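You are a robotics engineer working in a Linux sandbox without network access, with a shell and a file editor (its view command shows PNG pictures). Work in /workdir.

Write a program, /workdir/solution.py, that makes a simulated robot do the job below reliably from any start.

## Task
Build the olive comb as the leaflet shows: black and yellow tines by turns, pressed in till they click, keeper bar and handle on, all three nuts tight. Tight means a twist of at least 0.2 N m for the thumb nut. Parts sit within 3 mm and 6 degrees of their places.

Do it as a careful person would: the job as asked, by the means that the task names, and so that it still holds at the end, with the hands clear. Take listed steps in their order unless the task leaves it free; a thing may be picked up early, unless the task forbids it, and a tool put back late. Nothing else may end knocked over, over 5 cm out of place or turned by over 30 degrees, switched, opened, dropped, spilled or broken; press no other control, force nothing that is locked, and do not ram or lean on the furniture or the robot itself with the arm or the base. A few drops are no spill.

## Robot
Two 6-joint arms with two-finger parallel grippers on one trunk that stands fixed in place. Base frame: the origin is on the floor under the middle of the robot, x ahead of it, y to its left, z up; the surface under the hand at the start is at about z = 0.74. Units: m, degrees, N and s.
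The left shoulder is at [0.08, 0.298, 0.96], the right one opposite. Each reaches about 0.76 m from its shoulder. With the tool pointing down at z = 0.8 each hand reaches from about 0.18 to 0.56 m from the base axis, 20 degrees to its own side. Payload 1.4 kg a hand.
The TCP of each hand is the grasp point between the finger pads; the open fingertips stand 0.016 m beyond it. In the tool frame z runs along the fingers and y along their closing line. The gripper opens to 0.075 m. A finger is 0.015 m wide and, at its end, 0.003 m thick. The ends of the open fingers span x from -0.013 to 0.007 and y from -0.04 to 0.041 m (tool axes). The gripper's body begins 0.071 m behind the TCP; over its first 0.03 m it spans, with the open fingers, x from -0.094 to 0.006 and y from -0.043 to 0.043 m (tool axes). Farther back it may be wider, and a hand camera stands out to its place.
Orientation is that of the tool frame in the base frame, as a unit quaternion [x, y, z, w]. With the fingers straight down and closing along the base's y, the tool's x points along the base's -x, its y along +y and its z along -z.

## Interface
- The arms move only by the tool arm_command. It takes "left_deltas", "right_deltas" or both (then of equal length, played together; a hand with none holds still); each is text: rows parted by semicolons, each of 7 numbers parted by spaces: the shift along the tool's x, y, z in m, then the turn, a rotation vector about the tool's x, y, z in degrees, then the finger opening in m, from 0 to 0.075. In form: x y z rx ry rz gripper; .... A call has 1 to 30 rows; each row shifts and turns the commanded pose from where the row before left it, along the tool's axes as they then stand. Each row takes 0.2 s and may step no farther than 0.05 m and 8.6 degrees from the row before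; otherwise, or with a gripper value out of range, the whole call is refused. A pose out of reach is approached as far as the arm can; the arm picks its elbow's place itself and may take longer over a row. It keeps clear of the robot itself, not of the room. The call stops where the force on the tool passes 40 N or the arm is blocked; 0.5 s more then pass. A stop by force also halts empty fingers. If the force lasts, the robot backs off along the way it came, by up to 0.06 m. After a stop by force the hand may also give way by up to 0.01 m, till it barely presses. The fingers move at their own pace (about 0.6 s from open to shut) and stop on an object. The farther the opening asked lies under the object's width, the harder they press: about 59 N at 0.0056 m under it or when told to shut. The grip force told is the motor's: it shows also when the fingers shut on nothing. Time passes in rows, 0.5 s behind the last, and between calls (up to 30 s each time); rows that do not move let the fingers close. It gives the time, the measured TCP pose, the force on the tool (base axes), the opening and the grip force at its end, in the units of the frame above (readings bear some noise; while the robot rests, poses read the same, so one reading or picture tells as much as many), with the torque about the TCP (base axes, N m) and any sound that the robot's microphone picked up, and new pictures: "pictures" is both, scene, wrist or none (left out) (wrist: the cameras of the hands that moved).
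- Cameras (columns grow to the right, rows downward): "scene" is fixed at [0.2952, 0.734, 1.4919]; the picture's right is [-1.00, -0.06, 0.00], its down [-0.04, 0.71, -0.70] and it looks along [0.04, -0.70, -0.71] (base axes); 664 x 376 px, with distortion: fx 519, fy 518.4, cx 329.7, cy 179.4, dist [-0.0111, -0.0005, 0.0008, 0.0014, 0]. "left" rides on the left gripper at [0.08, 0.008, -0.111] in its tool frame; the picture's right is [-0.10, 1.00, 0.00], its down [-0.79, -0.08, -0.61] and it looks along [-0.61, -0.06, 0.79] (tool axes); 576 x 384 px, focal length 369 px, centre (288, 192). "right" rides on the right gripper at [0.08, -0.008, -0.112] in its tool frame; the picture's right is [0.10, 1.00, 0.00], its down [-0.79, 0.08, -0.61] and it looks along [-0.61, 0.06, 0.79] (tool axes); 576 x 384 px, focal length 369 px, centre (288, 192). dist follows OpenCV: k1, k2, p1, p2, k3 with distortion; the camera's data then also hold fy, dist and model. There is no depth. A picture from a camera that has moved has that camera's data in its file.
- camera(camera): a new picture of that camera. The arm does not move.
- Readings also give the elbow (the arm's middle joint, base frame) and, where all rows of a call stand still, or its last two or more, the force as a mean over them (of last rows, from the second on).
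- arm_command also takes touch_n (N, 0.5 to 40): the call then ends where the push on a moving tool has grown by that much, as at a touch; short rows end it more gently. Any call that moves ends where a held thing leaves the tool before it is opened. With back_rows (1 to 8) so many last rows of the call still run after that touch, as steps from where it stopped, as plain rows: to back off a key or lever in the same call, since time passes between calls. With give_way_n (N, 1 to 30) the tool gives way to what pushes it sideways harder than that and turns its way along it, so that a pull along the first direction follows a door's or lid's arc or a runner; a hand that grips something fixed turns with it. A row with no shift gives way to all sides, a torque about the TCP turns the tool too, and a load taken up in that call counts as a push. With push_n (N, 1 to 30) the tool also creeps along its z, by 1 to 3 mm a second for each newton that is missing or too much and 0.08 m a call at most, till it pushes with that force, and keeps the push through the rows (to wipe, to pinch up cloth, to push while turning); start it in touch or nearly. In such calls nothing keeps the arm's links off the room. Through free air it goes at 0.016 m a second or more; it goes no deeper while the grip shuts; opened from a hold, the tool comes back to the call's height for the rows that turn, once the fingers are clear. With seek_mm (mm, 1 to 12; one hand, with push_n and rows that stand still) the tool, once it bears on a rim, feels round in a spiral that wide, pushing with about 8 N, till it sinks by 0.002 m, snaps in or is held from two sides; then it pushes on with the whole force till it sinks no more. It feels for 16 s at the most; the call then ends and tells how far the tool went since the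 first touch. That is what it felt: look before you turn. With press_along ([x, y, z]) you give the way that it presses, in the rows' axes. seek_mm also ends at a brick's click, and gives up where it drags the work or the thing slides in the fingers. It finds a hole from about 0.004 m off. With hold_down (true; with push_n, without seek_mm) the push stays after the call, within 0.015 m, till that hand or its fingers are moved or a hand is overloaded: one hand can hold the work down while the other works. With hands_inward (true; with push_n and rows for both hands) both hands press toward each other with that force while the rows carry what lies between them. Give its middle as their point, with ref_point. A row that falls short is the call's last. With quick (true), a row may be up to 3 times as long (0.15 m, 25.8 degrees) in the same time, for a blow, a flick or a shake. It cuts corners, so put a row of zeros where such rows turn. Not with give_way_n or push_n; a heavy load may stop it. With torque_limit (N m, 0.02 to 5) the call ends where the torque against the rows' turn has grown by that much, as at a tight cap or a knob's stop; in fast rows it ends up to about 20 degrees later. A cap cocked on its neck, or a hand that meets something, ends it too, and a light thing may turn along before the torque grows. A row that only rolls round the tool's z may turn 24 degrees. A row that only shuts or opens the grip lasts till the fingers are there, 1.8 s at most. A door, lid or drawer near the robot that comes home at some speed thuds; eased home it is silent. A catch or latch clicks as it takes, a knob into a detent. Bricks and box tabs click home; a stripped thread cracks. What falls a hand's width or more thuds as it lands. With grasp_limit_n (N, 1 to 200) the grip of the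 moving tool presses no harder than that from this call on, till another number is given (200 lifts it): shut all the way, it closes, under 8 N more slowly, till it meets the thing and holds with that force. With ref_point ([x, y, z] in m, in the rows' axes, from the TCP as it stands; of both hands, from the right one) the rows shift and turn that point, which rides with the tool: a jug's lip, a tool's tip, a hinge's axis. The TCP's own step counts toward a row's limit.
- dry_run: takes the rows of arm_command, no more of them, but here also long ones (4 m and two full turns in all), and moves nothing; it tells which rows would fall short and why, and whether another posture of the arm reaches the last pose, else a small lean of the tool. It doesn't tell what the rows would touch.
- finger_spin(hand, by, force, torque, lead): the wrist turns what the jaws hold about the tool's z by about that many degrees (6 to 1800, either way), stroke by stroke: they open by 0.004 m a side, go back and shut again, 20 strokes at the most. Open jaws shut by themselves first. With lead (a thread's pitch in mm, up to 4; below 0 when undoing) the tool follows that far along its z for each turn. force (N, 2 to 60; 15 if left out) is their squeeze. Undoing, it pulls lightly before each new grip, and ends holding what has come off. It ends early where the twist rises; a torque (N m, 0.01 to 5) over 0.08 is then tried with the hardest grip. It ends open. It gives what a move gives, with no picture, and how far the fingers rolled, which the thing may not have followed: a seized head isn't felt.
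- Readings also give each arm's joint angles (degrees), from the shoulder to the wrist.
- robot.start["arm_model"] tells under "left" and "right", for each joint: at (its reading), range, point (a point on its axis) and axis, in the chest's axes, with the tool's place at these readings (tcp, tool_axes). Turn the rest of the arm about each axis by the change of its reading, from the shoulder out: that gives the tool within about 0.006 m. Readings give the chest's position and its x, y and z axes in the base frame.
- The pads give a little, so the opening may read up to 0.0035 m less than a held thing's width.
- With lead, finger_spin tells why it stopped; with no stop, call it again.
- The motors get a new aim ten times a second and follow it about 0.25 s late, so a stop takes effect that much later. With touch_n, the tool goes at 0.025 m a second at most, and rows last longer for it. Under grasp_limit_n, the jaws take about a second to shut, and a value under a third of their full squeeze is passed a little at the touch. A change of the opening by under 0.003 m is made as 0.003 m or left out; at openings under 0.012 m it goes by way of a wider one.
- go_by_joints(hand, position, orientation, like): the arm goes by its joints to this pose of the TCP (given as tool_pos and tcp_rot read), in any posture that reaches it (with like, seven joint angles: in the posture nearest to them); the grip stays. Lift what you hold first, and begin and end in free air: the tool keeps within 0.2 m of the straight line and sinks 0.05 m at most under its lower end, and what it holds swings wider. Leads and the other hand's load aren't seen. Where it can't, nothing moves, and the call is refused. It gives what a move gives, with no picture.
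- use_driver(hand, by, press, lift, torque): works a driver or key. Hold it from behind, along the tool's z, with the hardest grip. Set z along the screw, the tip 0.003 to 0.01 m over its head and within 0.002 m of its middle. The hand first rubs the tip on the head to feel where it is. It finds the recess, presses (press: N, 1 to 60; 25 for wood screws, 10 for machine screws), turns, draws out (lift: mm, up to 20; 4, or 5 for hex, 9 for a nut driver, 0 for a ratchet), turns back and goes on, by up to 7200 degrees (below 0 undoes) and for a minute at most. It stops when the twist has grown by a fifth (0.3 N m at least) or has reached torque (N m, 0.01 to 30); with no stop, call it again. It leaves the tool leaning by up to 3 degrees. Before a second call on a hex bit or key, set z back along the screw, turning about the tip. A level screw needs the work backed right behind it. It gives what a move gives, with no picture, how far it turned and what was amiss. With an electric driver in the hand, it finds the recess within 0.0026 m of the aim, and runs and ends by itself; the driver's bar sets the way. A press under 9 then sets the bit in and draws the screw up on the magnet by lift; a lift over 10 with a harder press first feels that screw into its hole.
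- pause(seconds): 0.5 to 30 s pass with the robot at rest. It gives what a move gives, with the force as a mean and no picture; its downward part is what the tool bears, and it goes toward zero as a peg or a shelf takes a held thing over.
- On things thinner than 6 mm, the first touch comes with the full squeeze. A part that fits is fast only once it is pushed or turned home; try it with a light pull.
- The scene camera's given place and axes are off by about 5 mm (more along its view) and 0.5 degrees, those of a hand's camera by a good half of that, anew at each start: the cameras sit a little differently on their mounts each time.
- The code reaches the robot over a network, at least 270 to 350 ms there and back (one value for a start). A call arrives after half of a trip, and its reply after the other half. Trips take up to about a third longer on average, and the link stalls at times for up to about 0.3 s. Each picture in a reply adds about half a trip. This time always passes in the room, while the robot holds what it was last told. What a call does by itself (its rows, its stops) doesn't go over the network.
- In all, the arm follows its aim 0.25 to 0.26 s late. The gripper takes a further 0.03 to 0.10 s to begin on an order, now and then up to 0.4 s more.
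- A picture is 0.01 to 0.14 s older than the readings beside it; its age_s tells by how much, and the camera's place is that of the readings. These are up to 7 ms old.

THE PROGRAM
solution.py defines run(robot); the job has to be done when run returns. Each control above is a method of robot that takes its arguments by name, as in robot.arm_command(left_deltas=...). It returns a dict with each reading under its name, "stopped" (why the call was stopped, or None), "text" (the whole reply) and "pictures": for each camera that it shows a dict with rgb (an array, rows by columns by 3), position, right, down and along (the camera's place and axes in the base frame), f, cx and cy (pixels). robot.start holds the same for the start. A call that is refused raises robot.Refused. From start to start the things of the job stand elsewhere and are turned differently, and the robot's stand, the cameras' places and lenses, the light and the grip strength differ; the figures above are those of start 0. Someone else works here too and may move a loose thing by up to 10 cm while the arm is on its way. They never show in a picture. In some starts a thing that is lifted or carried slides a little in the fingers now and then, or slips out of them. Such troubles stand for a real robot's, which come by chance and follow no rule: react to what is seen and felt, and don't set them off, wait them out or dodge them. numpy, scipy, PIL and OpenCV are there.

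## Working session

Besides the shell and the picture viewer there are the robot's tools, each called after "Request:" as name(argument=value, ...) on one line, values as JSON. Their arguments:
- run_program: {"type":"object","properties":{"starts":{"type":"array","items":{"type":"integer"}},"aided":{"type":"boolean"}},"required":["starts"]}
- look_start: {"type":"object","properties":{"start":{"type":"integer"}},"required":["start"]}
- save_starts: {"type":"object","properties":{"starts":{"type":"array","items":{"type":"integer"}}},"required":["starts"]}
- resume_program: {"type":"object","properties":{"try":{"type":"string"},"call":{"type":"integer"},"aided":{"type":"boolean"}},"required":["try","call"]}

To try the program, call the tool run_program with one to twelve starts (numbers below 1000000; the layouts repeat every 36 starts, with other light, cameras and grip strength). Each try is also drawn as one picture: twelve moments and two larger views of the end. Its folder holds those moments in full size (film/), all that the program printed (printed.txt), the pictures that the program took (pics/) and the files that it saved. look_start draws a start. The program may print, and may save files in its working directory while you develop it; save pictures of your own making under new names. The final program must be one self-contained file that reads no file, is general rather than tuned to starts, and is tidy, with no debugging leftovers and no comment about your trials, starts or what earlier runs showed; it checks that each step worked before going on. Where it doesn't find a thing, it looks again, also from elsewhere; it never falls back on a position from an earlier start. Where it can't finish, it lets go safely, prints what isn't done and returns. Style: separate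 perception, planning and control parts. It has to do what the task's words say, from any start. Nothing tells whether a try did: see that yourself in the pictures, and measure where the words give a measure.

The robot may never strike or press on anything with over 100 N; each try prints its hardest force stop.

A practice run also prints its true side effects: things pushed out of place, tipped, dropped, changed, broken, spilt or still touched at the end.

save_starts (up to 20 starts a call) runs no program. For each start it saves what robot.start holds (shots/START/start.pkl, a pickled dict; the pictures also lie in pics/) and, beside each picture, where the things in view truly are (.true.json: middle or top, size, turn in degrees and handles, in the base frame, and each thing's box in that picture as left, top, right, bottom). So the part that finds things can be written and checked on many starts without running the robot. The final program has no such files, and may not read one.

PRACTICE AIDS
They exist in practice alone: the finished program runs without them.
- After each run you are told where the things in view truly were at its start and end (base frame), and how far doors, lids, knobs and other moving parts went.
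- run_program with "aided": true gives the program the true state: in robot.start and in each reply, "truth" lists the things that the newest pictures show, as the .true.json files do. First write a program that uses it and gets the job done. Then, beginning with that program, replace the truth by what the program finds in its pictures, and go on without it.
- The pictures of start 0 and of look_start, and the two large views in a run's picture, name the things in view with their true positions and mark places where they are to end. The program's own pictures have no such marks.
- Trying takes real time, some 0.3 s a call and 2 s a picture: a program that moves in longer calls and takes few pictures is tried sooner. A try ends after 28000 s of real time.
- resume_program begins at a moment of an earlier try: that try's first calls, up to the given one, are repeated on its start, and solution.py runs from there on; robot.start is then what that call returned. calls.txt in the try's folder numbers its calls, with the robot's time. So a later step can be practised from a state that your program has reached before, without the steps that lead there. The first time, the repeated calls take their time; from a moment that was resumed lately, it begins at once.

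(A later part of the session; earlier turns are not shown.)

```bash
cd /workdir && cat src/c_perception.py
```

```text
# =============================================================================================
# Perception: pictures
# =============================================================================================

def ramp(values, low, high):
    return np.clip((values - low) / (high - low), 0, 1)


def sample(image, pixels):
    """The image at a two-dimensional array of pixel places."""
    pixels = pixels.astype(np.float32)
    return cv2.remap(image, pixels[..., 0], pixels[..., 1], cv2.INTER_LINEAR,
                     borderMode=cv2.BORDER_REPLICATE)


class View:
    """One picture, with a map for each look and a mask of what the camera's own hand hides."""

    def __init__(self, camera, picture):
        self.camera = camera
        self.focal = np.array([picture["f"], picture.get("fy", picture["f"])])
        self.centre = np.array([picture["cx"], picture["cy"]]) - 0.5
        rgb = np.asarray(picture["rgb"], np.float32)
        if picture.get("dist") is not None:
            lens = np.c_[np.diag([*self.focal, 1])[:, :2], [*self.centre, 1]]
            rgb = cv2.undistort(rgb, lens, np.asarray(picture["dist"], float))
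        self.rgb = cv2.GaussianBlur(rgb, (0, 0), 0.6)
        self.hidden = np.zeros(rgb.shape[:2], np.uint8)
        self.colour = self.maps = None

    def pixels(self, points):
        """Where points, given in the camera's frame, show."""
        return points[..., :2] / np.maximum(points[..., 2:], 1e-3) * self.focal + self.centre

    def lookup(self, image, pixels, outside=0):
        """The image at the nearest pixels, and `outside` near and beyond its rim."""
        size = np.array(image.shape[1::-1])
        inside = ((pixels > 2) & (pixels < size - 3)).all(-1)
        index = np.clip(pixels + 0.5, 0, size - 1).astype(int)
        return np.where(inside, image[index[..., 1], index[..., 0]], outside)

    def shows(self, pixels):
        return self.lookup(self.hidden, pixels, 1) == 0

    def hide_fingers(self, mount, gap):
        outline = np.vstack([[0.006, 0.033, -0.075], FINGER_OUTLINE, [-0.075, 0.002, -0.065]])
        mask = np.zeros_like(self.hidden)
        for s in (1, -1):
            finger = apply(inverse(mount), (outline + [0, gap / 2, 0]) * [1, s, 1])
            cv2.fillPoly(mask, [self.pixels(finger).round().astype(np.int32)], 1)
        mask[int(0.78 * len(mask)):] = 1
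        self.hidden = cv2.dilate(mask, np.ones((7, 7), np.uint8))

    def classify(self, eye):
        """Balance the colours on the table's top, and work out the map of each look."""
        spots = np.array(grid(np.arange(0.3, 0.75, 0.01), np.arange(-0.55, 0.45, 0.01), [TABLE_Z]))
        pixels = self.pixels(apply(inverse(eye), spots))
        pixels = pixels[self.shows(pixels)].astype(int)
        seen = self.rgb[pixels[:, 1], pixels[:, 0]]
        if len(seen) < 100:
            seen = self.rgb[::6, ::6].reshape(-1, 3)
        pale = (seen.max(1) > 85) & (seen.max(1) < 248) & (seen.min(1) > 0.5 * seen.max(1))
        self.colour = self.rgb / np.maximum(np.median(seen[pale] if pale.any() else seen, 0), 1)
        red, green, blue = cv2.split(self.colour)
        total, top = red + green + blue + 0.15, self.colour.max(2)
        redness, yellowness = (red - green) / total, (green - blue) / total
        self.maps = {
            ORANGE: ramp(redness, 0.08, 0.28),
            GREEN: ramp(-redness, 0.03, 0.17),
            YELLOW: ramp(yellowness, 0.14, 0.3) * ramp(redness, 0.2, 0.12),
            BLACK: ramp(top, 0.75, 0.3),
            METAL: ramp(-yellowness, 0.01, 0.04) * ramp(top, 0.6, 0.85),
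            WOOD: ramp(redness + yellowness, 0.02, 0.12) * ramp(redness, 0.22, 0.14),
            BRIGHT: ramp(blue, 0, 2),
            DARK: ramp(top, 1.5, 0),
            CREASE: total / 3,
        }

    def find_edges(self, pixels, normals, looks, reach):
        """How far along its normal each expected edge shows, and whether it does at all."""
        steps = np.arange(-reach.max() - 2, reach.max() + 2.01, 0.5)
        lines = pixels[:, None] + normals[:, None] * steps[:, None]
        profile = np.zeros(lines.shape[:2])
        for look in np.unique(looks):
            profile[looks == look] = sample(self.maps[look], lines[looks == look])
        fall = -7 * gaussian_filter1d(profile, 2, axis=1, order=1, mode="nearest")
        fall[looks == CREASE] = abs(fall[looks == CREASE])
        fall *= ((fall >= np.roll(fall, 1, 1)) & (fall > np.roll(fall, -1, 1))
                 & (abs(steps) <= reach[:, None]) & self.shows(lines))
        best = (fall / (1 + (steps / reach[:, None])**2)).argmax(1)
        found = fall[np.arange(len(best)), best] > 0.15

        fine = np.arange(-2.5, 2.51, 0.25)
        places = steps[best][:, None] + fine
        colours = sample(self.colour, pixels[:, None] + normals[:, None] * places[..., None])
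        contrast = colours[:, -3:].mean(1) - colours[:, :3].mean(1)
        slope = np.clip(np.diff((colours * contrast[:, None]).sum(2), axis=1), 0, None)**2 + 1e-12
        return (slope * (places[:, 1:] - 0.125)).sum(1) / slope.sum(1), found

    def colour_score(self, eye, probes, poses):
        """How well the colours agree with a thing's probes, for each of its possible poses."""
        in_camera = (inverse(eye) @ poses).astype(np.float32)
        score = np.zeros(len(poses))
        for points, look, weight in probes:
            pixels = self.pixels(apply(in_camera, points.astype(np.float32)))
            doubt = 0.3 if weight > 0 else 0.1
            image = np.where(self.hidden, doubt, self.maps[look])
            score += weight * self.lookup(image, pixels, doubt).mean(1)
        return score / sum(weight for _, _, weight in probes if weight > 0)


def fit_mount(side, shots):
    """The camera's pose on its hand, from the outline of the fingers in (view, gap) pairs."""
    counts = [14, 8, 3, 5, 14]
    piece = np.repeat(np.arange(len(counts)), counts)
    share = np.concatenate([(np.arange(n) + 1.5) / (n + 2) for n in counts])[:, None]
    greys = [view.rgb.mean(2) for view, _ in shots]

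    def outline(error, view, gap):
        to_camera = inverse(CAMERA_MOUNT[side] @ nudge(error))
        pixels, normals = [], []
        for s in (1, -1):
            corners = view.pixels(apply(to_camera, (FINGER_OUTLINE + [0, gap / 2, 0]) * [1, s, 1]))
            along = np.diff(corners, axis=0)[piece]
            pixels.append(corners[piece] + share * along)
            normals.append(s * unit(along[:, ::-1] * [-1, 1]))
        return np.vstack(pixels), np.vstack(normals)

    def contrast(error):
        total = 0.0
        for (view, gap), grey in zip(shots, greys):
            pixels, normals = outline(error, view, gap)
            inside, outside = sample(grey, np.array([pixels - 3 * normals, pixels + 3 * normals]))
            total += np.clip(outside - inside, -50, 50).sum()
        return total

    across = np.arange(-7, 7.1, 1.0)
    error = max((np.r_[np.array(offset) * MM, 0, 0, 0]
                 for offset in grid(across, across, range(-9, 10, 3))), key=contrast)
    prior = np.diag(1 / np.array([4 * MM] * 3 + [0.25 * DEG] * 3)**2)
    for reach in (6, 5, 4, 3, 3, 3):
        steps = np.arange(-reach, reach + 0.01, 0.25)
        stiffness, pull = prior.copy(), -prior @ error
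        for (view, gap), grey in zip(shots, greys):
            pixels, normals = outline(error, view, gap)
            rise = np.diff(sample(grey, pixels[:, None] + normals[:, None] * steps[:, None]))
            crest = np.clip(rise - rise.max(1, keepdims=True) / 2, 0, None) + 1e-9
            miss = crest @ (steps[1:] - 0.125) / crest.sum(1)
            weight = (rise.max(1) > 3) / (1 + (4 * miss / reach)**2)**2
            slopes = np.array([((outline(error + step, view, gap)[0] - pixels) * normals).sum(1)
                               for step in np.eye(6) * 1e-5]) / 1e-5
            stiffness += (slopes * weight) @ slopes.T
            pull += (slopes * weight) @ miss
        error = error + np.linalg.solve(stiffness, pull)
    return CAMERA_MOUNT[side] @ nudge(error)


# =============================================================================================
# Perception: what is where
# =============================================================================================

def spread(across, up, tilt, yaw):
    """Standard deviations of a pose, given in millimetres and degrees."""
    return np.array([across * MM, across * MM, up * MM, tilt * DEG, tilt * DEG, yaw * DEG])


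# What an arm's readings may be off by: its base, its joints' zeros, its sag, its tool, and a rest
# that holds only near the present posture.
BASE, ZEROS, SAG, TOOL, LOCAL = (slice(a, b) for a, b in itertools.pairwise((0, 6, 12, 14, 20, 26)))
LOCAL_SPREAD = spread(0.7, 0.7, 0.15, 0.15)
ARM_SPREAD = np.r_[spread(12, 6, 1, 0.3), np.array([0.5, 1, 1, 3.5, 2.5, 3]) * DEG,
                   0.1 * DEG, 0.1 * DEG, spread(1.5, 1.5, 0.3, 0.3), LOCAL_SPREAD]


@dataclass
class Edges:
    """Expected edge points, each in the frame of the thing that owns it."""
    owners: np.ndarray
    points: np.ndarray
    outward: np.ndarray
    looks: np.ndarray


@dataclass
class Match:
    """How many of a thing's edge points were in view, and how many of them showed."""
    expected: int = 0
    shown: int = 0

    def __add__(self, other):
        return Match(self.expected + other.expected, self.shown + other.shown)

    @property
    def share(self):
        return self.shown / max(self.expected, 1)


class World:
    """A Kalman filter over the poses of the things and the errors of arms and cameras.

    A thing's pose counts from its parent: a hand, another thing, or None for the room.
    """

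    def __init__(self, scene_picture):
        self.parent, self.place, self.block = {}, {}, {}
        self.errors = {side: np.zeros(len(ARM_SPREAD)) for side in SIDES}
        self.mount = dict(CAMERA_MOUNT)
        self.joints, self.gap = {}, {}
        size = 0
        for name in (*SIDES, "scene", *SHAPES):
            self.block[name] = size + np.arange(len(ARM_SPREAD) if name in SIDES else 6)
            size += len(self.block[name])
        self.covariance = np.zeros((size, size))
        for side in SIDES:
            self.loosen(side, ARM_SPREAD)
        axes = [scene_picture[key] for key in ("right", "down", "along")]
        self.put("scene", from_axes(axes, scene_picture["position"]), spread(5, 10, 0.5, 0.5))

    def fork(self):
        """A copy to try things on."""
        return copy.deepcopy(self)

    def adopt(self, other):
        self.__dict__.update(other.fork().__dict__)

    # ---- things

    def things(self):
        return [name for name in SHAPES if name in self.place]

    def family(self, name):
        """The thing, or hand, and all that rides on it."""
        riders = [other for other in self.things() if self.parent[other] == name]
        return [name] + [member for rider in riders for member in self.family(rider)]

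    def put(self, name, place, deviations=np.zeros(6), parent=None):
        self.parent[name], self.place[name] = parent, place
        self.covariance[self.block[name]] = self.covariance[:, self.block[name]] = 0
        self.loosen(name, deviations)

    def loosen(self, name, deviations):
        block = self.block[name]
        self.covariance[block, block] += deviations**2

    def loosen_about(self, name, frame, deviations):
        """Allow for shifts along, and turns about, the axes of a frame in the room."""
        slopes = np.linalg.solve(frame_twists(self.pose(name)), frame_twists(frame)) * deviations
        self.covariance[np.ix_(self.block[name], self.block[name])] += slopes @ slopes.T

    def hand_to(self, name, parent):
        """Let a thing ride on another parent from now on, just where it is."""
        mapping = np.eye(len(self.covariance))
        mapping[self.block[name]] = np.linalg.solve(frame_twists(self.pose(name)),
                                                    self.twists(name) - self.twists(parent))
        self.covariance = mapping @ self.covariance @ mapping.T
        self.place[name], self.parent[name] = self.relative(name, parent), parent

    def forget(self, name):
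        for member in self.family(name):
            self.place.pop(member, None)
            self.parent.pop(member, None)

    def pose(self, name):
        """The pose of a thing, or of a hand's tool, in the room."""
        if name is None:
            return np.eye(4)
        if name in SIDES:
            return self.arm_frames(name, self.joints[name])[-1]
        return self.pose(self.parent[name]) @ self.place[name]

    def relative(self, name, frame):
        return inverse(self.pose(frame)) @ self.pose(name)

    def shape(self, name):
        return hand_shape(round(self.gap[name] / MM)) if name in SIDES else SHAPES[name]

    def eye(self, camera):
        return self.pose(camera) @ self.mount.get(camera, np.eye(4))

    # ---- arms

    def read_arm(self, side, joints, gap):
        """Take an arm's new reading; the farther it has moved, the less its local error holds."""
        moved = length(joints - self.joints.get(side, joints))
        self.joints[side], self.gap[side] = joints, gap
        keep = 0.99 * np.exp(-moved / 0.6)
        block = self.block[side][LOCAL]
        self.errors[side][LOCAL] *= keep
        self.covariance[block] *= keep
        self.covariance[:, block] *= keep
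        self.covariance[block, block] += (1 - keep**2) * LOCAL_SPREAD**2

    def joint_errors(self, side, joints):
        out = np.zeros_like(joints) + self.errors[side][ZEROS]
        out[..., 1:3] += self.errors[side][SAG] * sag_loads(joints)
        return out

    def arm_frames(self, side, joints):
        """Where the links and the tool truly are when the joints read like this."""
        errors = self.errors[side]
        frames = link_frames(joints + self.joint_errors(side, joints))
        frames[-1] = frames[-1] @ nudge(errors[TOOL] + errors[LOCAL])
        return ARM_BASE[side] @ nudge(errors[BASE]) @ frames

    def joints_for(self, side, tools):
        """The readings at which the tool truly has these poses, and the reach left over."""
        errors = self.errors[side]
        joints, spare = solve_joints(inverse(ARM_BASE[side] @ nudge(errors[BASE])) @ tools
                                     @ inverse(nudge(errors[TOOL] + errors[LOCAL])))
        return joints - self.joint_errors(side, joints - errors[ZEROS]), spare

    # ---- filtering

    def twists(self, name):
        """How a thing or hand moves in the room with each entry of the state (6 x n)."""
        if name is None:
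            return np.zeros((6, len(self.covariance)))
        if name not in SIDES:
            out = self.twists(self.parent[name])
            out[:, self.block[name]] = frame_twists(self.pose(name))
            return out
        frames = self.arm_frames(name, self.joints[name])
        hinges, tool = joint_twists(frames), frame_twists(frames[-1])
        out = self.twists(None)
        out[:, self.block[name]] = np.hstack([
            frame_twists(ARM_BASE[name] @ shift(*self.errors[name][:3])), hinges,
            hinges[:, 1:3] * sag_loads(self.joints[name]), tool, tool])
        return out

    def correct(self, change):
        for side in SIDES:
            self.errors[side] = self.errors[side] + change[self.block[side]]
        for name in self.place:
            self.place[name] = self.place[name] @ nudge(change[self.block[name]])

    def expected_edges(self, view, names):
        """The edge points of these things that nothing hides from the view."""
        eye = self.eye(view.camera)
        spacing = (2.5 if view.camera == "scene" else 4) / view.focal[0]
        parts = []
        for name in names:
            frame, shape = self.pose(name), SHAPES[name]
            points, outward, edges = shape.outline((inverse(frame) @ eye)[:3, 3], spacing)
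            parts.append((np.full(len(points), name), points, outward, shape.looks[edges],
                          shape.is_loop[edges], apply(frame, points), outward @ frame[:3, :3].T))
        columns = [np.concatenate(column) for column in zip(*parts)]
        keep = view.shows(view.pixels(apply(inverse(eye), columns[5])))
        owners, points, outward, looks, is_loop, spots, ways = (c[keep] for c in columns)
        keep = np.ones(len(spots), bool)
        distance = length(spots - eye[:3, 3])
        bodies = [(name, inverse(self.pose(name))) for name in (*self.things(), *SIDES)
                  if name != view.camera]
        for pixels in (0.3, 2.5):
            aside = pixels * distance / view.focal[0]
            beside = spots + ways * aside[:, None]
            for name, to_body in bodies:
                share, look = self.shape(name).cast((to_body @ eye)[:3, 3], apply(to_body, beside))
                allowed = np.where(is_loop & (owners == name), 5 * MM + 2 * aside, MM + aside)
                keep &= (1 - share) * distance < allowed
                dark_on_dark = (looks == BLACK) & (name in SIDES)
                keep &= np.isinf(share) | ~((look == looks) | dark_on_dark)
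        return Edges(owners[keep], points[keep], outward[keep], looks[keep])

    def project(self, view, edges):
        """The edges' pixels and normals, and how the state moves them along these normals."""
        eye = self.eye(view.camera)
        spots, ways = np.zeros_like(edges.points), np.zeros_like(edges.points)
        groups = [(str(name), edges.owners == name) for name in np.unique(edges.owners)]
        for name, own in groups:
            frame = self.pose(name)
            spots[own] = apply(frame, edges.points[own])
            ways[own] = edges.outward[own] @ frame[:3, :3].T
        seen = apply(inverse(eye), spots)
        normals = unit((ways @ eye[:3, :3])[:, :2])
        pulls = np.c_[normals, -(normals * seen[:, :2]).sum(1) / seen[:, 2]]
        pulls = (pulls * view.focal[0] / seen[:, 2:]) @ eye[:3, :3].T
        wrenches = np.c_[pulls, np.cross(spots, pulls)]
        slopes, of_camera = np.zeros((len(spots), len(self.covariance))), self.twists(view.camera)
        for name, own in groups:
            slopes[own] = wrenches[own] @ (self.twists(name) - of_camera)
        return view.pixels(seen), normals, slopes

    def absorb(self, slopes, misses, weights, so_far):
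        """One step of the iterated update. Returns the whole change and the covariance after it."""
        weighted = slopes.T * weights
        after = np.linalg.solve(np.eye(len(so_far)) + self.covariance @ (weighted @ slopes),
                                self.covariance)
        total = after @ (weighted @ (misses + slopes @ so_far))
        self.correct(total - so_far)
        return total, (after + after.T) / 2

    def fit(self, view, names, like=None):
        """Update the state from the edges of these things. Returns a Match for each of them.

        With `like`, another world, the search for the edges begins where that one has them.
        """
        matches = {name: Match() for name in names}
        change = np.zeros(len(self.covariance))
        edges = (like or self).expected_edges(view, names)
        if len(edges.points) < 8:
            return matches
        if like:
            goal = like.project(view, edges)[0]
            for _ in range(3):
                pixels, normals, slopes = self.project(view, edges)
                change, _ = self.absorb(slopes, ((goal - pixels) * normals).sum(1),
                                        np.full(len(goal), 0.3 / len(goal)), change)
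        pixels, normals, slopes = self.project(view, edges)
        doubt = np.sqrt(((slopes @ self.covariance) * slopes).sum(1).clip(0))
        widest = np.clip(3 * doubt, 3, 6 if view.camera == "scene" else 22)
        for stage, share in enumerate((1, 0.7, 0.4, 0.22, 0.1, 0)):
            if stage == 3:
                edges, old = self.expected_edges(view, names), edges
                if len(edges.points) < 8:
                    return matches
                of_thing = {name: widest[old.owners == name].max(initial=3) for name in names}
                widest = np.array([of_thing[name] for name in edges.owners])
                pixels, normals, slopes = self.project(view, edges)
            reach = 2 + (widest - 2) * share
            offsets, found = view.find_edges(pixels, normals, edges.looks, reach)
            found &= (reach < 9) | ~np.isin(edges.looks, (CREASE, DARK))    # these come in rows
            goal = pixels + normals * offsets[:, None]
            for softness in (0.7, 0.4, 0.3):
                misses = ((goal - pixels) * normals).sum(1)
                weights = found / (1 + (misses / (softness * reach))**2)**2 / (0.6 * reach)**2
                change, after = self.absorb(slopes, misses, weights, change)
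                pixels, normals, slopes = self.project(view, edges)
        self.covariance = after
        shown = found & (abs(((goal - pixels) * normals).sum(1)) < 1.2)
        for name in names:
            own = edges.owners == name
            matches[name] = Match(int(own.sum()), int(shown[own].sum()))
        return matches


# =============================================================================================
# Perception: finding things
# =============================================================================================

WORK_AREA = ((0.15, 0.9), (-0.8, 0.65))
JUST_FOUND = spread(40, 0.1, 0.02, 15)


def probes_of(world, name):
    """The colour probes of a thing and its riders, in the thing's frame."""
    return [(apply(world.relative(member, name), points), look, weight)
            for member in world.family(name) for points, look, weight in SHAPES[member].probes]


def likely_poses(world, view, name, area, lying=np.eye(4), count=3):
    """The poses on the table, within an area, at which the colours speak for the thing."""
    eye, probes = world.eye(view.camera), probes_of(world, name)
    points, look, _ = probes[0]
    step = 4 * MM if name in TINES else 8 * MM
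    middle = apply(lying, points).mean(0)
    spots = np.array(grid(np.arange(*area[0], step), np.arange(*area[1], step),
                          [TABLE_Z + middle[2]]))
    strength = view.lookup(cv2.dilate(np.maximum(view.maps[look], 0.45 * view.hidden),
                                      np.ones((5, 5))), view.pixels(apply(inverse(eye), spots)))
    order = np.argsort(-strength)[:2500]
    spots = spots[order[strength[order] > 0.4]]
    if not len(spots):
        return []
    yaw_step = (360 if name in NUTS else 6) * DEG
    about_middle = shift(-middle[0], -middle[1]) @ lying

    def score(places):
        return view.colour_score(eye, probes, on_table(*places.T) @ about_middle)

    places = np.array([(x, y, yaw) for x, y, _ in spots for yaw in np.arange(0, 6.28, yaw_step)])
    scores = score(places)
    steps = np.array(grid(*[np.linspace(-1, 1, 5)] * 3)) * [step, step, yaw_step % (2 * np.pi)]
    found = []
    while len(found) < count and scores.max() > 0.25:
        best = places[scores.argmax()]
        scores[(length(places[:, :2] - best[:2]) < 25 * MM)
               & (abs(wrap(places[:, 2] - best[2])) < 30 * DEG)] = -1
        for scale in (1, 0.4):
            near = score(best + scale * steps)
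            best = best + scale * steps[near >= near.max() - 0.01].mean(0)
        found.append((near.max(), on_table(*best) @ about_middle))
    return sorted(found, key=lambda item: -item[0])



def confirm(world, view, name, like=None):
    """Fit a thing and its riders to the view, and keep the result if enough of its edges show."""
    for _ in range(3 if like else 1):
        trial = world.fork()
        match = sum(trial.fit(view, trial.family(name), like).values(), Match())
        like = trial
    if match.share < (0.5 if name == "handle" else 0.62) or match.shown < 10:
        return False
    world.adopt(trial)
    return True


def candidates(world, view, name, area):
    """Likely poses of a thing on the table, but for those that another nut takes up."""
    taken = [world.pose(nut)[:2, 3] for nut in NUTS
             if name in NUTS and nut != name and nut in world.place]
    return [place for score, place in likely_poses(world, view, name, area, count=3 + len(taken))
            if score > (0.7 if name in NUTS else 0.5)
            and all(length(place[:2, 3] - spot) > 22 * MM for spot in taken)]


def recognise(world, view, name, near):
    """Search the view for a thing that lies on the table somewhere near a spot."""
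    area = [(middle - 0.14, middle + 0.14) for middle in near[:2]]
    for place in candidates(world, view, name, area):
        trial = world.fork()
        trial.put(name, place, JUST_FOUND)
        if confirm(trial, view, name, like=trial.fork()):
            world.adopt(trial)
            return True
    return False
```

```bash
cd /workdir && cat src/d_planning.py src/e_control.py src/f_job.py; cat build.py dev/rec.py
```

```text
# =============================================================================================
# Planning: reach, room and paths
# =============================================================================================

OPEN = 75 * MM
TRAVEL_Z = TABLE_Z + 135 * MM   # nothing on the table stands higher


def bearing(side, point):
    """The heading from an arm's base to a point."""
    return np.arctan2(point[1] - ARM_BASE[side][1, 3], point[0] - ARM_BASE[side][0, 3])


def in_reach(world, side, tools, reserve=12 * MM):
    """Whether the arm can take these tool poses, clear of its limits and of the robot's body."""
    joints, spare = world.joints_for(side, tools)
    camera = apply(tools, CAMERA_MOUNT[side][None, :3, 3])[..., 0, :]
    return ((spare > reserve) & ((joints > JOINT_LOW) & (joints < JOINT_HIGH)).all(-1)
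            & ((camera[..., 0] > 0.19) | (camera[..., 2] > 0.95))
            & (length(camera[..., :2] - ARM_BASE[side][:2, 3]) > 0.11))


def obstacles(world, without=()):
    """Points on all the things but these."""
    return np.vstack([apply(world.pose(name), SHAPES[name].cloud) for name in world.things()
                      if name not in without] + [np.zeros((1, 3))])


def room(tool, opening, points):
    """How far the hand keeps from these points."""
    local = apply(inverse(tool), points)
    local = local[(abs(local) < [0.12, 0.09, 0.2]).all(1) & (local[:, 2] < 0.04)]
    return hand_shape(round(opening / MM)).distance(local).min(initial=25 * MM)


def bulk(world, side):
    """The corners of a hand and of what it holds, in the tool's frame."""
    return np.vstack([apply(world.relative(name, side), world.shape(name).corners)
                      for name in world.family(side)])


def raised(world, side, tool, height):
    """The tool pose lifted till hand and load are above a height, and drawn in till in reach."""
    tool = shift(z=max(0, height - apply(tool, bulk(world, side))[:, 2].min())) @ tool
    inward = unit(ARM_BASE[side][:2, 3] - tool[:2, 3])
    for drawn in sorted(np.arange(-0.1, 0.1, 0.004), key=abs):
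        if in_reach(world, side, shift(*(inward * drawn)) @ tool, 4 * MM):
            return shift(*(inward * drawn)) @ tool
    return tool


def straight_path(world, side, start, goal, step=10 * MM):
    """The joint readings along a straight way, without those at its start."""
    way = max(length(goal[:3, 3] - start[:3, 3]),
              0.15 * length(rotation_vector(inverse(start) @ goal)))
    return world.joints_for(side, between(start, goal, np.linspace(0, 1, int(way / step) + 2)[1:]))[0]


def travel_path(world, side, goal, height=TRAVEL_Z):
    """The joint readings along a way that goes up, across above a height, and down."""
    start = world.pose(side)
    over_goal = raised(world, side, goal, height)
    up = straight_path(world, side, start, raised(world, side, start, height))
    across = np.linspace(up[-1], world.joints_for(side, over_goal)[0], 20)[1:]
    across = [raised(world, side, world.arm_frames(side, joints)[-1], height) for joints in across]
    return np.vstack([up, world.joints_for(side, np.array(across))[0],
                      straight_path(world, side, over_goal, goal)])


def paced(path, stride):
    """Postures along a path, at most a stride of the tool apart, easing in and out."""
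    tools = np.array([link_frames(joints)[-1] for joints in path])
    steps = inverse(tools[:-1]) @ tools[1:]
    passed = np.r_[0, np.cumsum(np.maximum(length(steps[:, :3, 3]),
                                           0.3 * length(rotation_vector(steps))) + 1e-9)]
    for count in itertools.count(1):
        rank = np.arange(count)
        strides = stride * np.minimum(1, np.minimum(0.3 * (rank + 1), 0.1 * (count - rank)**1.5))
        if strides.sum() >= passed[-1]:
            marks = np.cumsum(strides) * passed[-1] / strides.sum()
            return np.transpose([np.interp(marks, passed, column) for column in path.T])


def viewpoints(world, side, point, distance):
    """Tool poses from which the hand's camera sees a point past the fingers, the best first."""
    sight = CAMERA_MOUNT[side] @ shift(*(unit(np.array([0, -0.3, 1])) * distance))
    tools = [shift(*point) @ leaning(bearing(side, point) + roll * DEG, lean * DEG)
             @ shift(*-sight[:3, 3]) for roll in (0, 50, -50) for lean in (0, 12, -12, 24, 36, -24)]
    return [tool for tool in tools if in_reach(world, side, tool, 30 * MM)
            and tool[2, 3] > TRAVEL_Z + 20 * MM]


def parking(side):
    outward = np.sign(ARM_BASE[side][1, 3])
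    return shift(0.2, outward * 0.5, 1.0) @ leaning(outward * 55 * DEG, 0)


# =============================================================================================
# Control
# =============================================================================================

STIFFNESS = np.array([80, 80, 80, 40, 10, 10.0])    # N m per radian that a joint is off its aim


def friction(joints):
    """How far a moving joint trails its aim, at least."""
    return np.array([0.12, 0.05 + 0.035 * abs(sag_loads(joints)[0]), 0.15, 0.1, 0.15, 0.2]) * DEG


class Arms:
    """Turns joint paths into rows, and hands the readings on to the world."""

    def __init__(self, robot, world):
        self.robot, self.world = robot, world
        self.reply = None
        self.take_readings(robot.start)
        self.aim = dict(world.joints)
        self.opening = dict.fromkeys(SIDES, OPEN)

    def take_readings(self, reply):
        self.reply = reply
        for side in SIDES:
            angles = np.delete(reply[f"{side}_joint angles"], 2)
            coarse = link_frames((angles - READING_ZEROS) * READING_SIGNS[side] * DEG)[-1]
            rotation = Rotation.from_quat(reply[f"{side}_tcp_rot"]).as_matrix() + coarse[:3, :3]
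            tool = from_axes(rotation.T, reply[f"{side}_tool_pos"])
            self.world.read_arm(side, solve_joints(inverse(ARM_BASE[side]) @ tool)[0],
                                reply[f"{side}_finger_gap"])

    def play(self, side, aims, **options):
        """Send an arm through these aims, a row for each. Tells whether nothing stopped it."""
        for first in range(0, len(aims), 30):
            batch = [self.aim[side], *aims[first:first + 30]]
            tools = np.array([link_frames(joints)[-1] for joints in batch])
            steps = inverse(tools[:-1]) @ tools[1:]
            rows = np.c_[steps[:, :3, 3], rotation_vector(steps) / DEG,
                         np.full(len(steps), self.opening[side])]
            text = "; ".join(" ".join(f"{value:.6f}" for value in row) for row in rows)
            self.take_readings(self.robot.arm_command(**{f"{side}_deltas": text}, **options))
            self.aim[side] = batch[-1]
            if self.reply["stopped"] or "out of reach" in self.reply["text"]:
                self.aim[side] = self.world.joints[side]
                return False
        return True

    def follow(self, side, path, **options):
        """Play a path, with each joint's aim as far ahead as its friction holds it back."""
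        now = self.world.joints[side]
        lead = np.clip(self.aim[side] - now, -4 * friction(now), 4 * friction(now))
        aims = []
        for joints in path:
            moving, way = abs(joints - now) > 0.04 * DEG, np.sign(joints - now)
            lead = np.where(moving, way * np.maximum(way * lead, friction(joints)), lead)
            now = np.where(moving, joints, now)
            aims.append(now + lead)
        return self.play(side, aims, **options)

    def check(self, side, goal):
        lowest = apply(goal, self.world.shape(side).corners)[:, 2].min()
        if lowest < TABLE_Z - 6 * MM or not in_reach(self.world, side, goal, 0):
            raise Trouble(f"the {side} arm cannot go where it should")

    def travel(self, side, goal, height=TRAVEL_Z):
        self.check(side, goal)
        path = np.vstack([self.world.joints[side], travel_path(self.world, side, goal, height)])
        if not self.follow(side, paced(path, 38 * MM)):
            raise Trouble(f"the {side} arm was stopped on its way")

    def glide(self, side, goal, stride=8 * MM, **options):
        """Move the tool in a straight line."""
        self.check(side, goal)
        path = straight_path(self.world, side, self.world.pose(side), goal, 4 * MM)
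        return self.follow(side, paced(np.vstack([self.world.joints[side], path]), stride), **options)

    def settle(self, side, goal, point=np.zeros(3), within=0.6 * MM):
        """Bring the tool to a pose, till a point that rides with it is where it should be."""
        for _ in range(5):
            miss = apply(goal, point[None]) - apply(self.world.pose(side), point[None])
            if length(miss * [1, 1, 0.5]) < within:
                break
            self.glide(side, goal)

    def set_fingers(self, side, opening, **options):
        self.opening[side] = opening
        self.play(side, [self.aim[side]] * 2, **options)

    def view(self, camera):
        reply = self.robot.camera(camera=camera)
        if "left_tool_pos" in reply:
            self.take_readings(reply)
        view = View(camera, reply["pictures"][camera])
        if camera in SIDES:
            view.hide_fingers(self.world.mount[camera], self.world.gap[camera])
        view.classify(self.world.eye(camera))
        return view


# =============================================================================================
# Job
# =============================================================================================

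class Job:
    def __init__(self, robot):
        self.world = World(robot.start["pictures"]["scene"])
        self.arms = Arms(robot, self.world)

    def find(self, side, name):
        """Search for a thing with all cameras, and make sure of it from above."""
        world, arms = self.world, self.arms
        outward = np.sign(ARM_BASE[side][1, 3])
        spots = [None] + [(x, outward * y, TABLE_Z) for y in (0.25, 0.0, 0.45, -0.15)
                          for x in (0.48, 0.66, 0.32)]
        for spot in spots:
            if spot:
                tools = viewpoints(world, side, spot, 0.45)
                if not tools:
                    continue
                arms.travel(side, tools[0])
            view = arms.view(side if spot else "scene")
            for place in candidates(world, view, name, WORK_AREA)[:2]:
                for tool in viewpoints(world, side, place[:3, 3], 0.36)[:1]:
                    arms.travel(side, tool)
                    if recognise(world, arms.view(side), name, place[:3, 3]):
                        return
        raise Trouble(f"the {name} was not found")

    def calibrate(self, side, name):
        """Look at a thing from several sides, which shows what the arm's readings are off by."""
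        world, arms = self.world, self.arms
        tools = viewpoints(world, side, world.pose(name)[:3, 3], 0.3)
        for tool in tools[len(tools) // 2::max(1, len(tools) // 3)]:
            arms.travel(side, raised(world, side, tool, TRAVEL_Z))
            view = arms.view(side)
            if not confirm(world, view, name, like=world.fork()):
                recognise(world, view, name, world.pose(name)[:3, 3])

    def survey(self):
        world, arms = self.world, self.arms
        for side in SIDES:
            outward = np.sign(ARM_BASE[side][1, 3])
            arms.travel(side, shift(0.35, outward * 0.3, 0.97) @ leaning(0, 0))
            world.mount[side] = fit_mount(side, [(arms.view(side), world.gap[side])])
            arms.travel(side, parking(side))
        for side, names in (("right", ("head", "bar", "handle", *NUTS)), ("left", ("rack",))):
            for name in names:
                world.put(name, np.eye(4))
                if name == "rack":
                    for colour, slots in RACK_SLOTS.items():
                        for tine, slot in zip((t for t in TINES if TINES[t] == colour), slots):
                            world.put(tine, slot, spread(0.2, 0.1, 0.5, 0), "rack")
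                self.find(side, name)
                if name == names[0]:
                    self.calibrate(side, name)
            if side == "left":
                self.calibrate(side, "head")
            else:
                arms.travel(side, parking(side))

# build.py [final | devmain [run snaplabel]]
import glob,sys,pickle,zlib,base64
s=''.join(open(f).read() for f in sorted(glob.glob('/workdir/src/*.py'))).rstrip()+'\n'
open('/workdir/dev/sol.py','w').write(s)
if len(sys.argv)>1:
    if sys.argv[1]!='final':
        snap=label=None
        if len(sys.argv)>2:
            label=sys.argv[3];n,b=pickle.load(open(glob.glob(f'/workdir/runs/{sys.argv[2]}/snaps.pkl')[0],'rb'))[label];snap=base64.b64encode(zlib.compress(b)).decode();print('resume at call',n)
        s+=open('/workdir/dev/rec.py').read()+open(f'/workdir/dev/{sys.argv[1]}.py').read()+f'\nSNAP_LABEL={label!r}\nSNAP={snap!r}\n'
    compile(s,'s','exec')
    open('/workdir/solution.py','w').write(s)

# ---------------- dev only
import pickle, time as _time, traceback, base64, zlib
np.set_printoptions(precision=2, suppress=True, linewidth=200)
_OUT = []
_REC = None
def say(*a):
    _OUT.append('[%d %.0f] ' % (len(_REC.log) - 1, _REC.t) + ' '.join(('%.2f' % x) if isinstance(x, float) else str(x) for x in a))
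class Rec:
    def __init__(s, robot):
        global _REC
        _REC = s
        s.robot = robot; s.start = robot.start; s.Refused = robot.Refused; s.log = [('start', {}, robot.start)]; s.t = robot.start['time']; s.snaps = {}; s.job = None; s.t0 = _time.time()
    def __getattr__(s, name):
        def f(**kw):
            r = getattr(s.robot, name)(**kw)
            k = dict(r); s.t = r.get('time', s.t)
            if r.get('pictures'):
                k['pictures'] = {c: {**p, 'rgb': None} for c, p in r['pictures'].items()}
                if s.job: k['world'] = zlib.compress(pickle.dumps(s.job.world.__dict__), 1)
            if s.job: k['aim_before'] = dict(s.job.arms.aim)
            s.log.append((name, kw, k))
            extra = [l for l in r['text'].split('\n') if not l.startswith(('time', 'left', 'right', 'chest', 'stops so'))]
            if name != 'camera' and (extra or r.get('stopped')): say('  TEXT', name, r.get('stopped'), '|'.join(extra)[:400])
            return r
        return f
    def snap(s, label):
        j = s.job
        s.snaps[label] = (len(s.log) - 1, pickle.dumps((j.world.__dict__, {k: v for k, v in j.arms.__dict__.items() if k not in ('robot', 'world', 'reply')}, {k: v for k, v in j.__dict__.items() if k not in ('arms', 'world', 'eyes', 'hands')})))
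        say('SNAP', label)
    def save(s):
        say('real time', _time.time() - s.t0, 'pictures', sum(len(r.get('pictures') or ()) for _, _, r in s.log))
        pickle.dump(s.log, open('log.pkl', 'wb')); pickle.dump(s.snaps, open('snaps.pkl', 'wb')); open('out.txt', 'w').write('\n'.join(_OUT) + '\n')
_fit = World.fit
def _logged_fit(self, view, names, like=None):
    m = _fit(self, view, names, like); World.last = m
    return m
World.fit = _logged_fit
_confirm = confirm
def confirm(world, view, name, *a, **k):
    before = world.place[name]
    ok = _confirm(world, view, name, *a, **k); m = sum(World.last.values(), Match()); d = inverse(before) @ world.place[name]
    say('  confirm', view.camera, name, ok, '%d/%d' % (m.shown, m.expected), (d[:3, 3] / MM).round(1), (rotation_vector(d) / DEG).round(1))
    return ok
def truth(name, near=None):
    for _, _, r in _REC.log[::-1]:
        if r.get('pictures'):
            ts = [t for t in r.get('truth') or [] if name in t['name']]
            if near is not None: ts = sorted(ts, key=lambda t: length(np.array(t['centre']) - near))[:1]
            return [(t['centre'], t['yaw'], t['tilt']) for t in ts]
def run(robot):
    rec = Rec(robot)
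    try:
        if robot.start['time'] > 0: rec.start = {**robot.start, 'pictures': {'scene': dict(right=[1, 0, 0], down=[0, 1, 0], along=[0, 0, 1], position=[0, 0, 0])}}
        job = rec.job = Job(rec)
        if SNAP and robot.start['time'] > 0:
            w, a, j = pickle.loads(zlib.decompress(base64.b64decode(SNAP)))
            job.world.__dict__.update(w); job.arms.__dict__.update(a); job.__dict__.update(j)
        main(job, rec, SNAP_LABEL if robot.start['time'] > 0 else None)
    except Exception:
        say(traceback.format_exc()); print(_OUT[-1][-300:])
    finally:
        rec.save()
```

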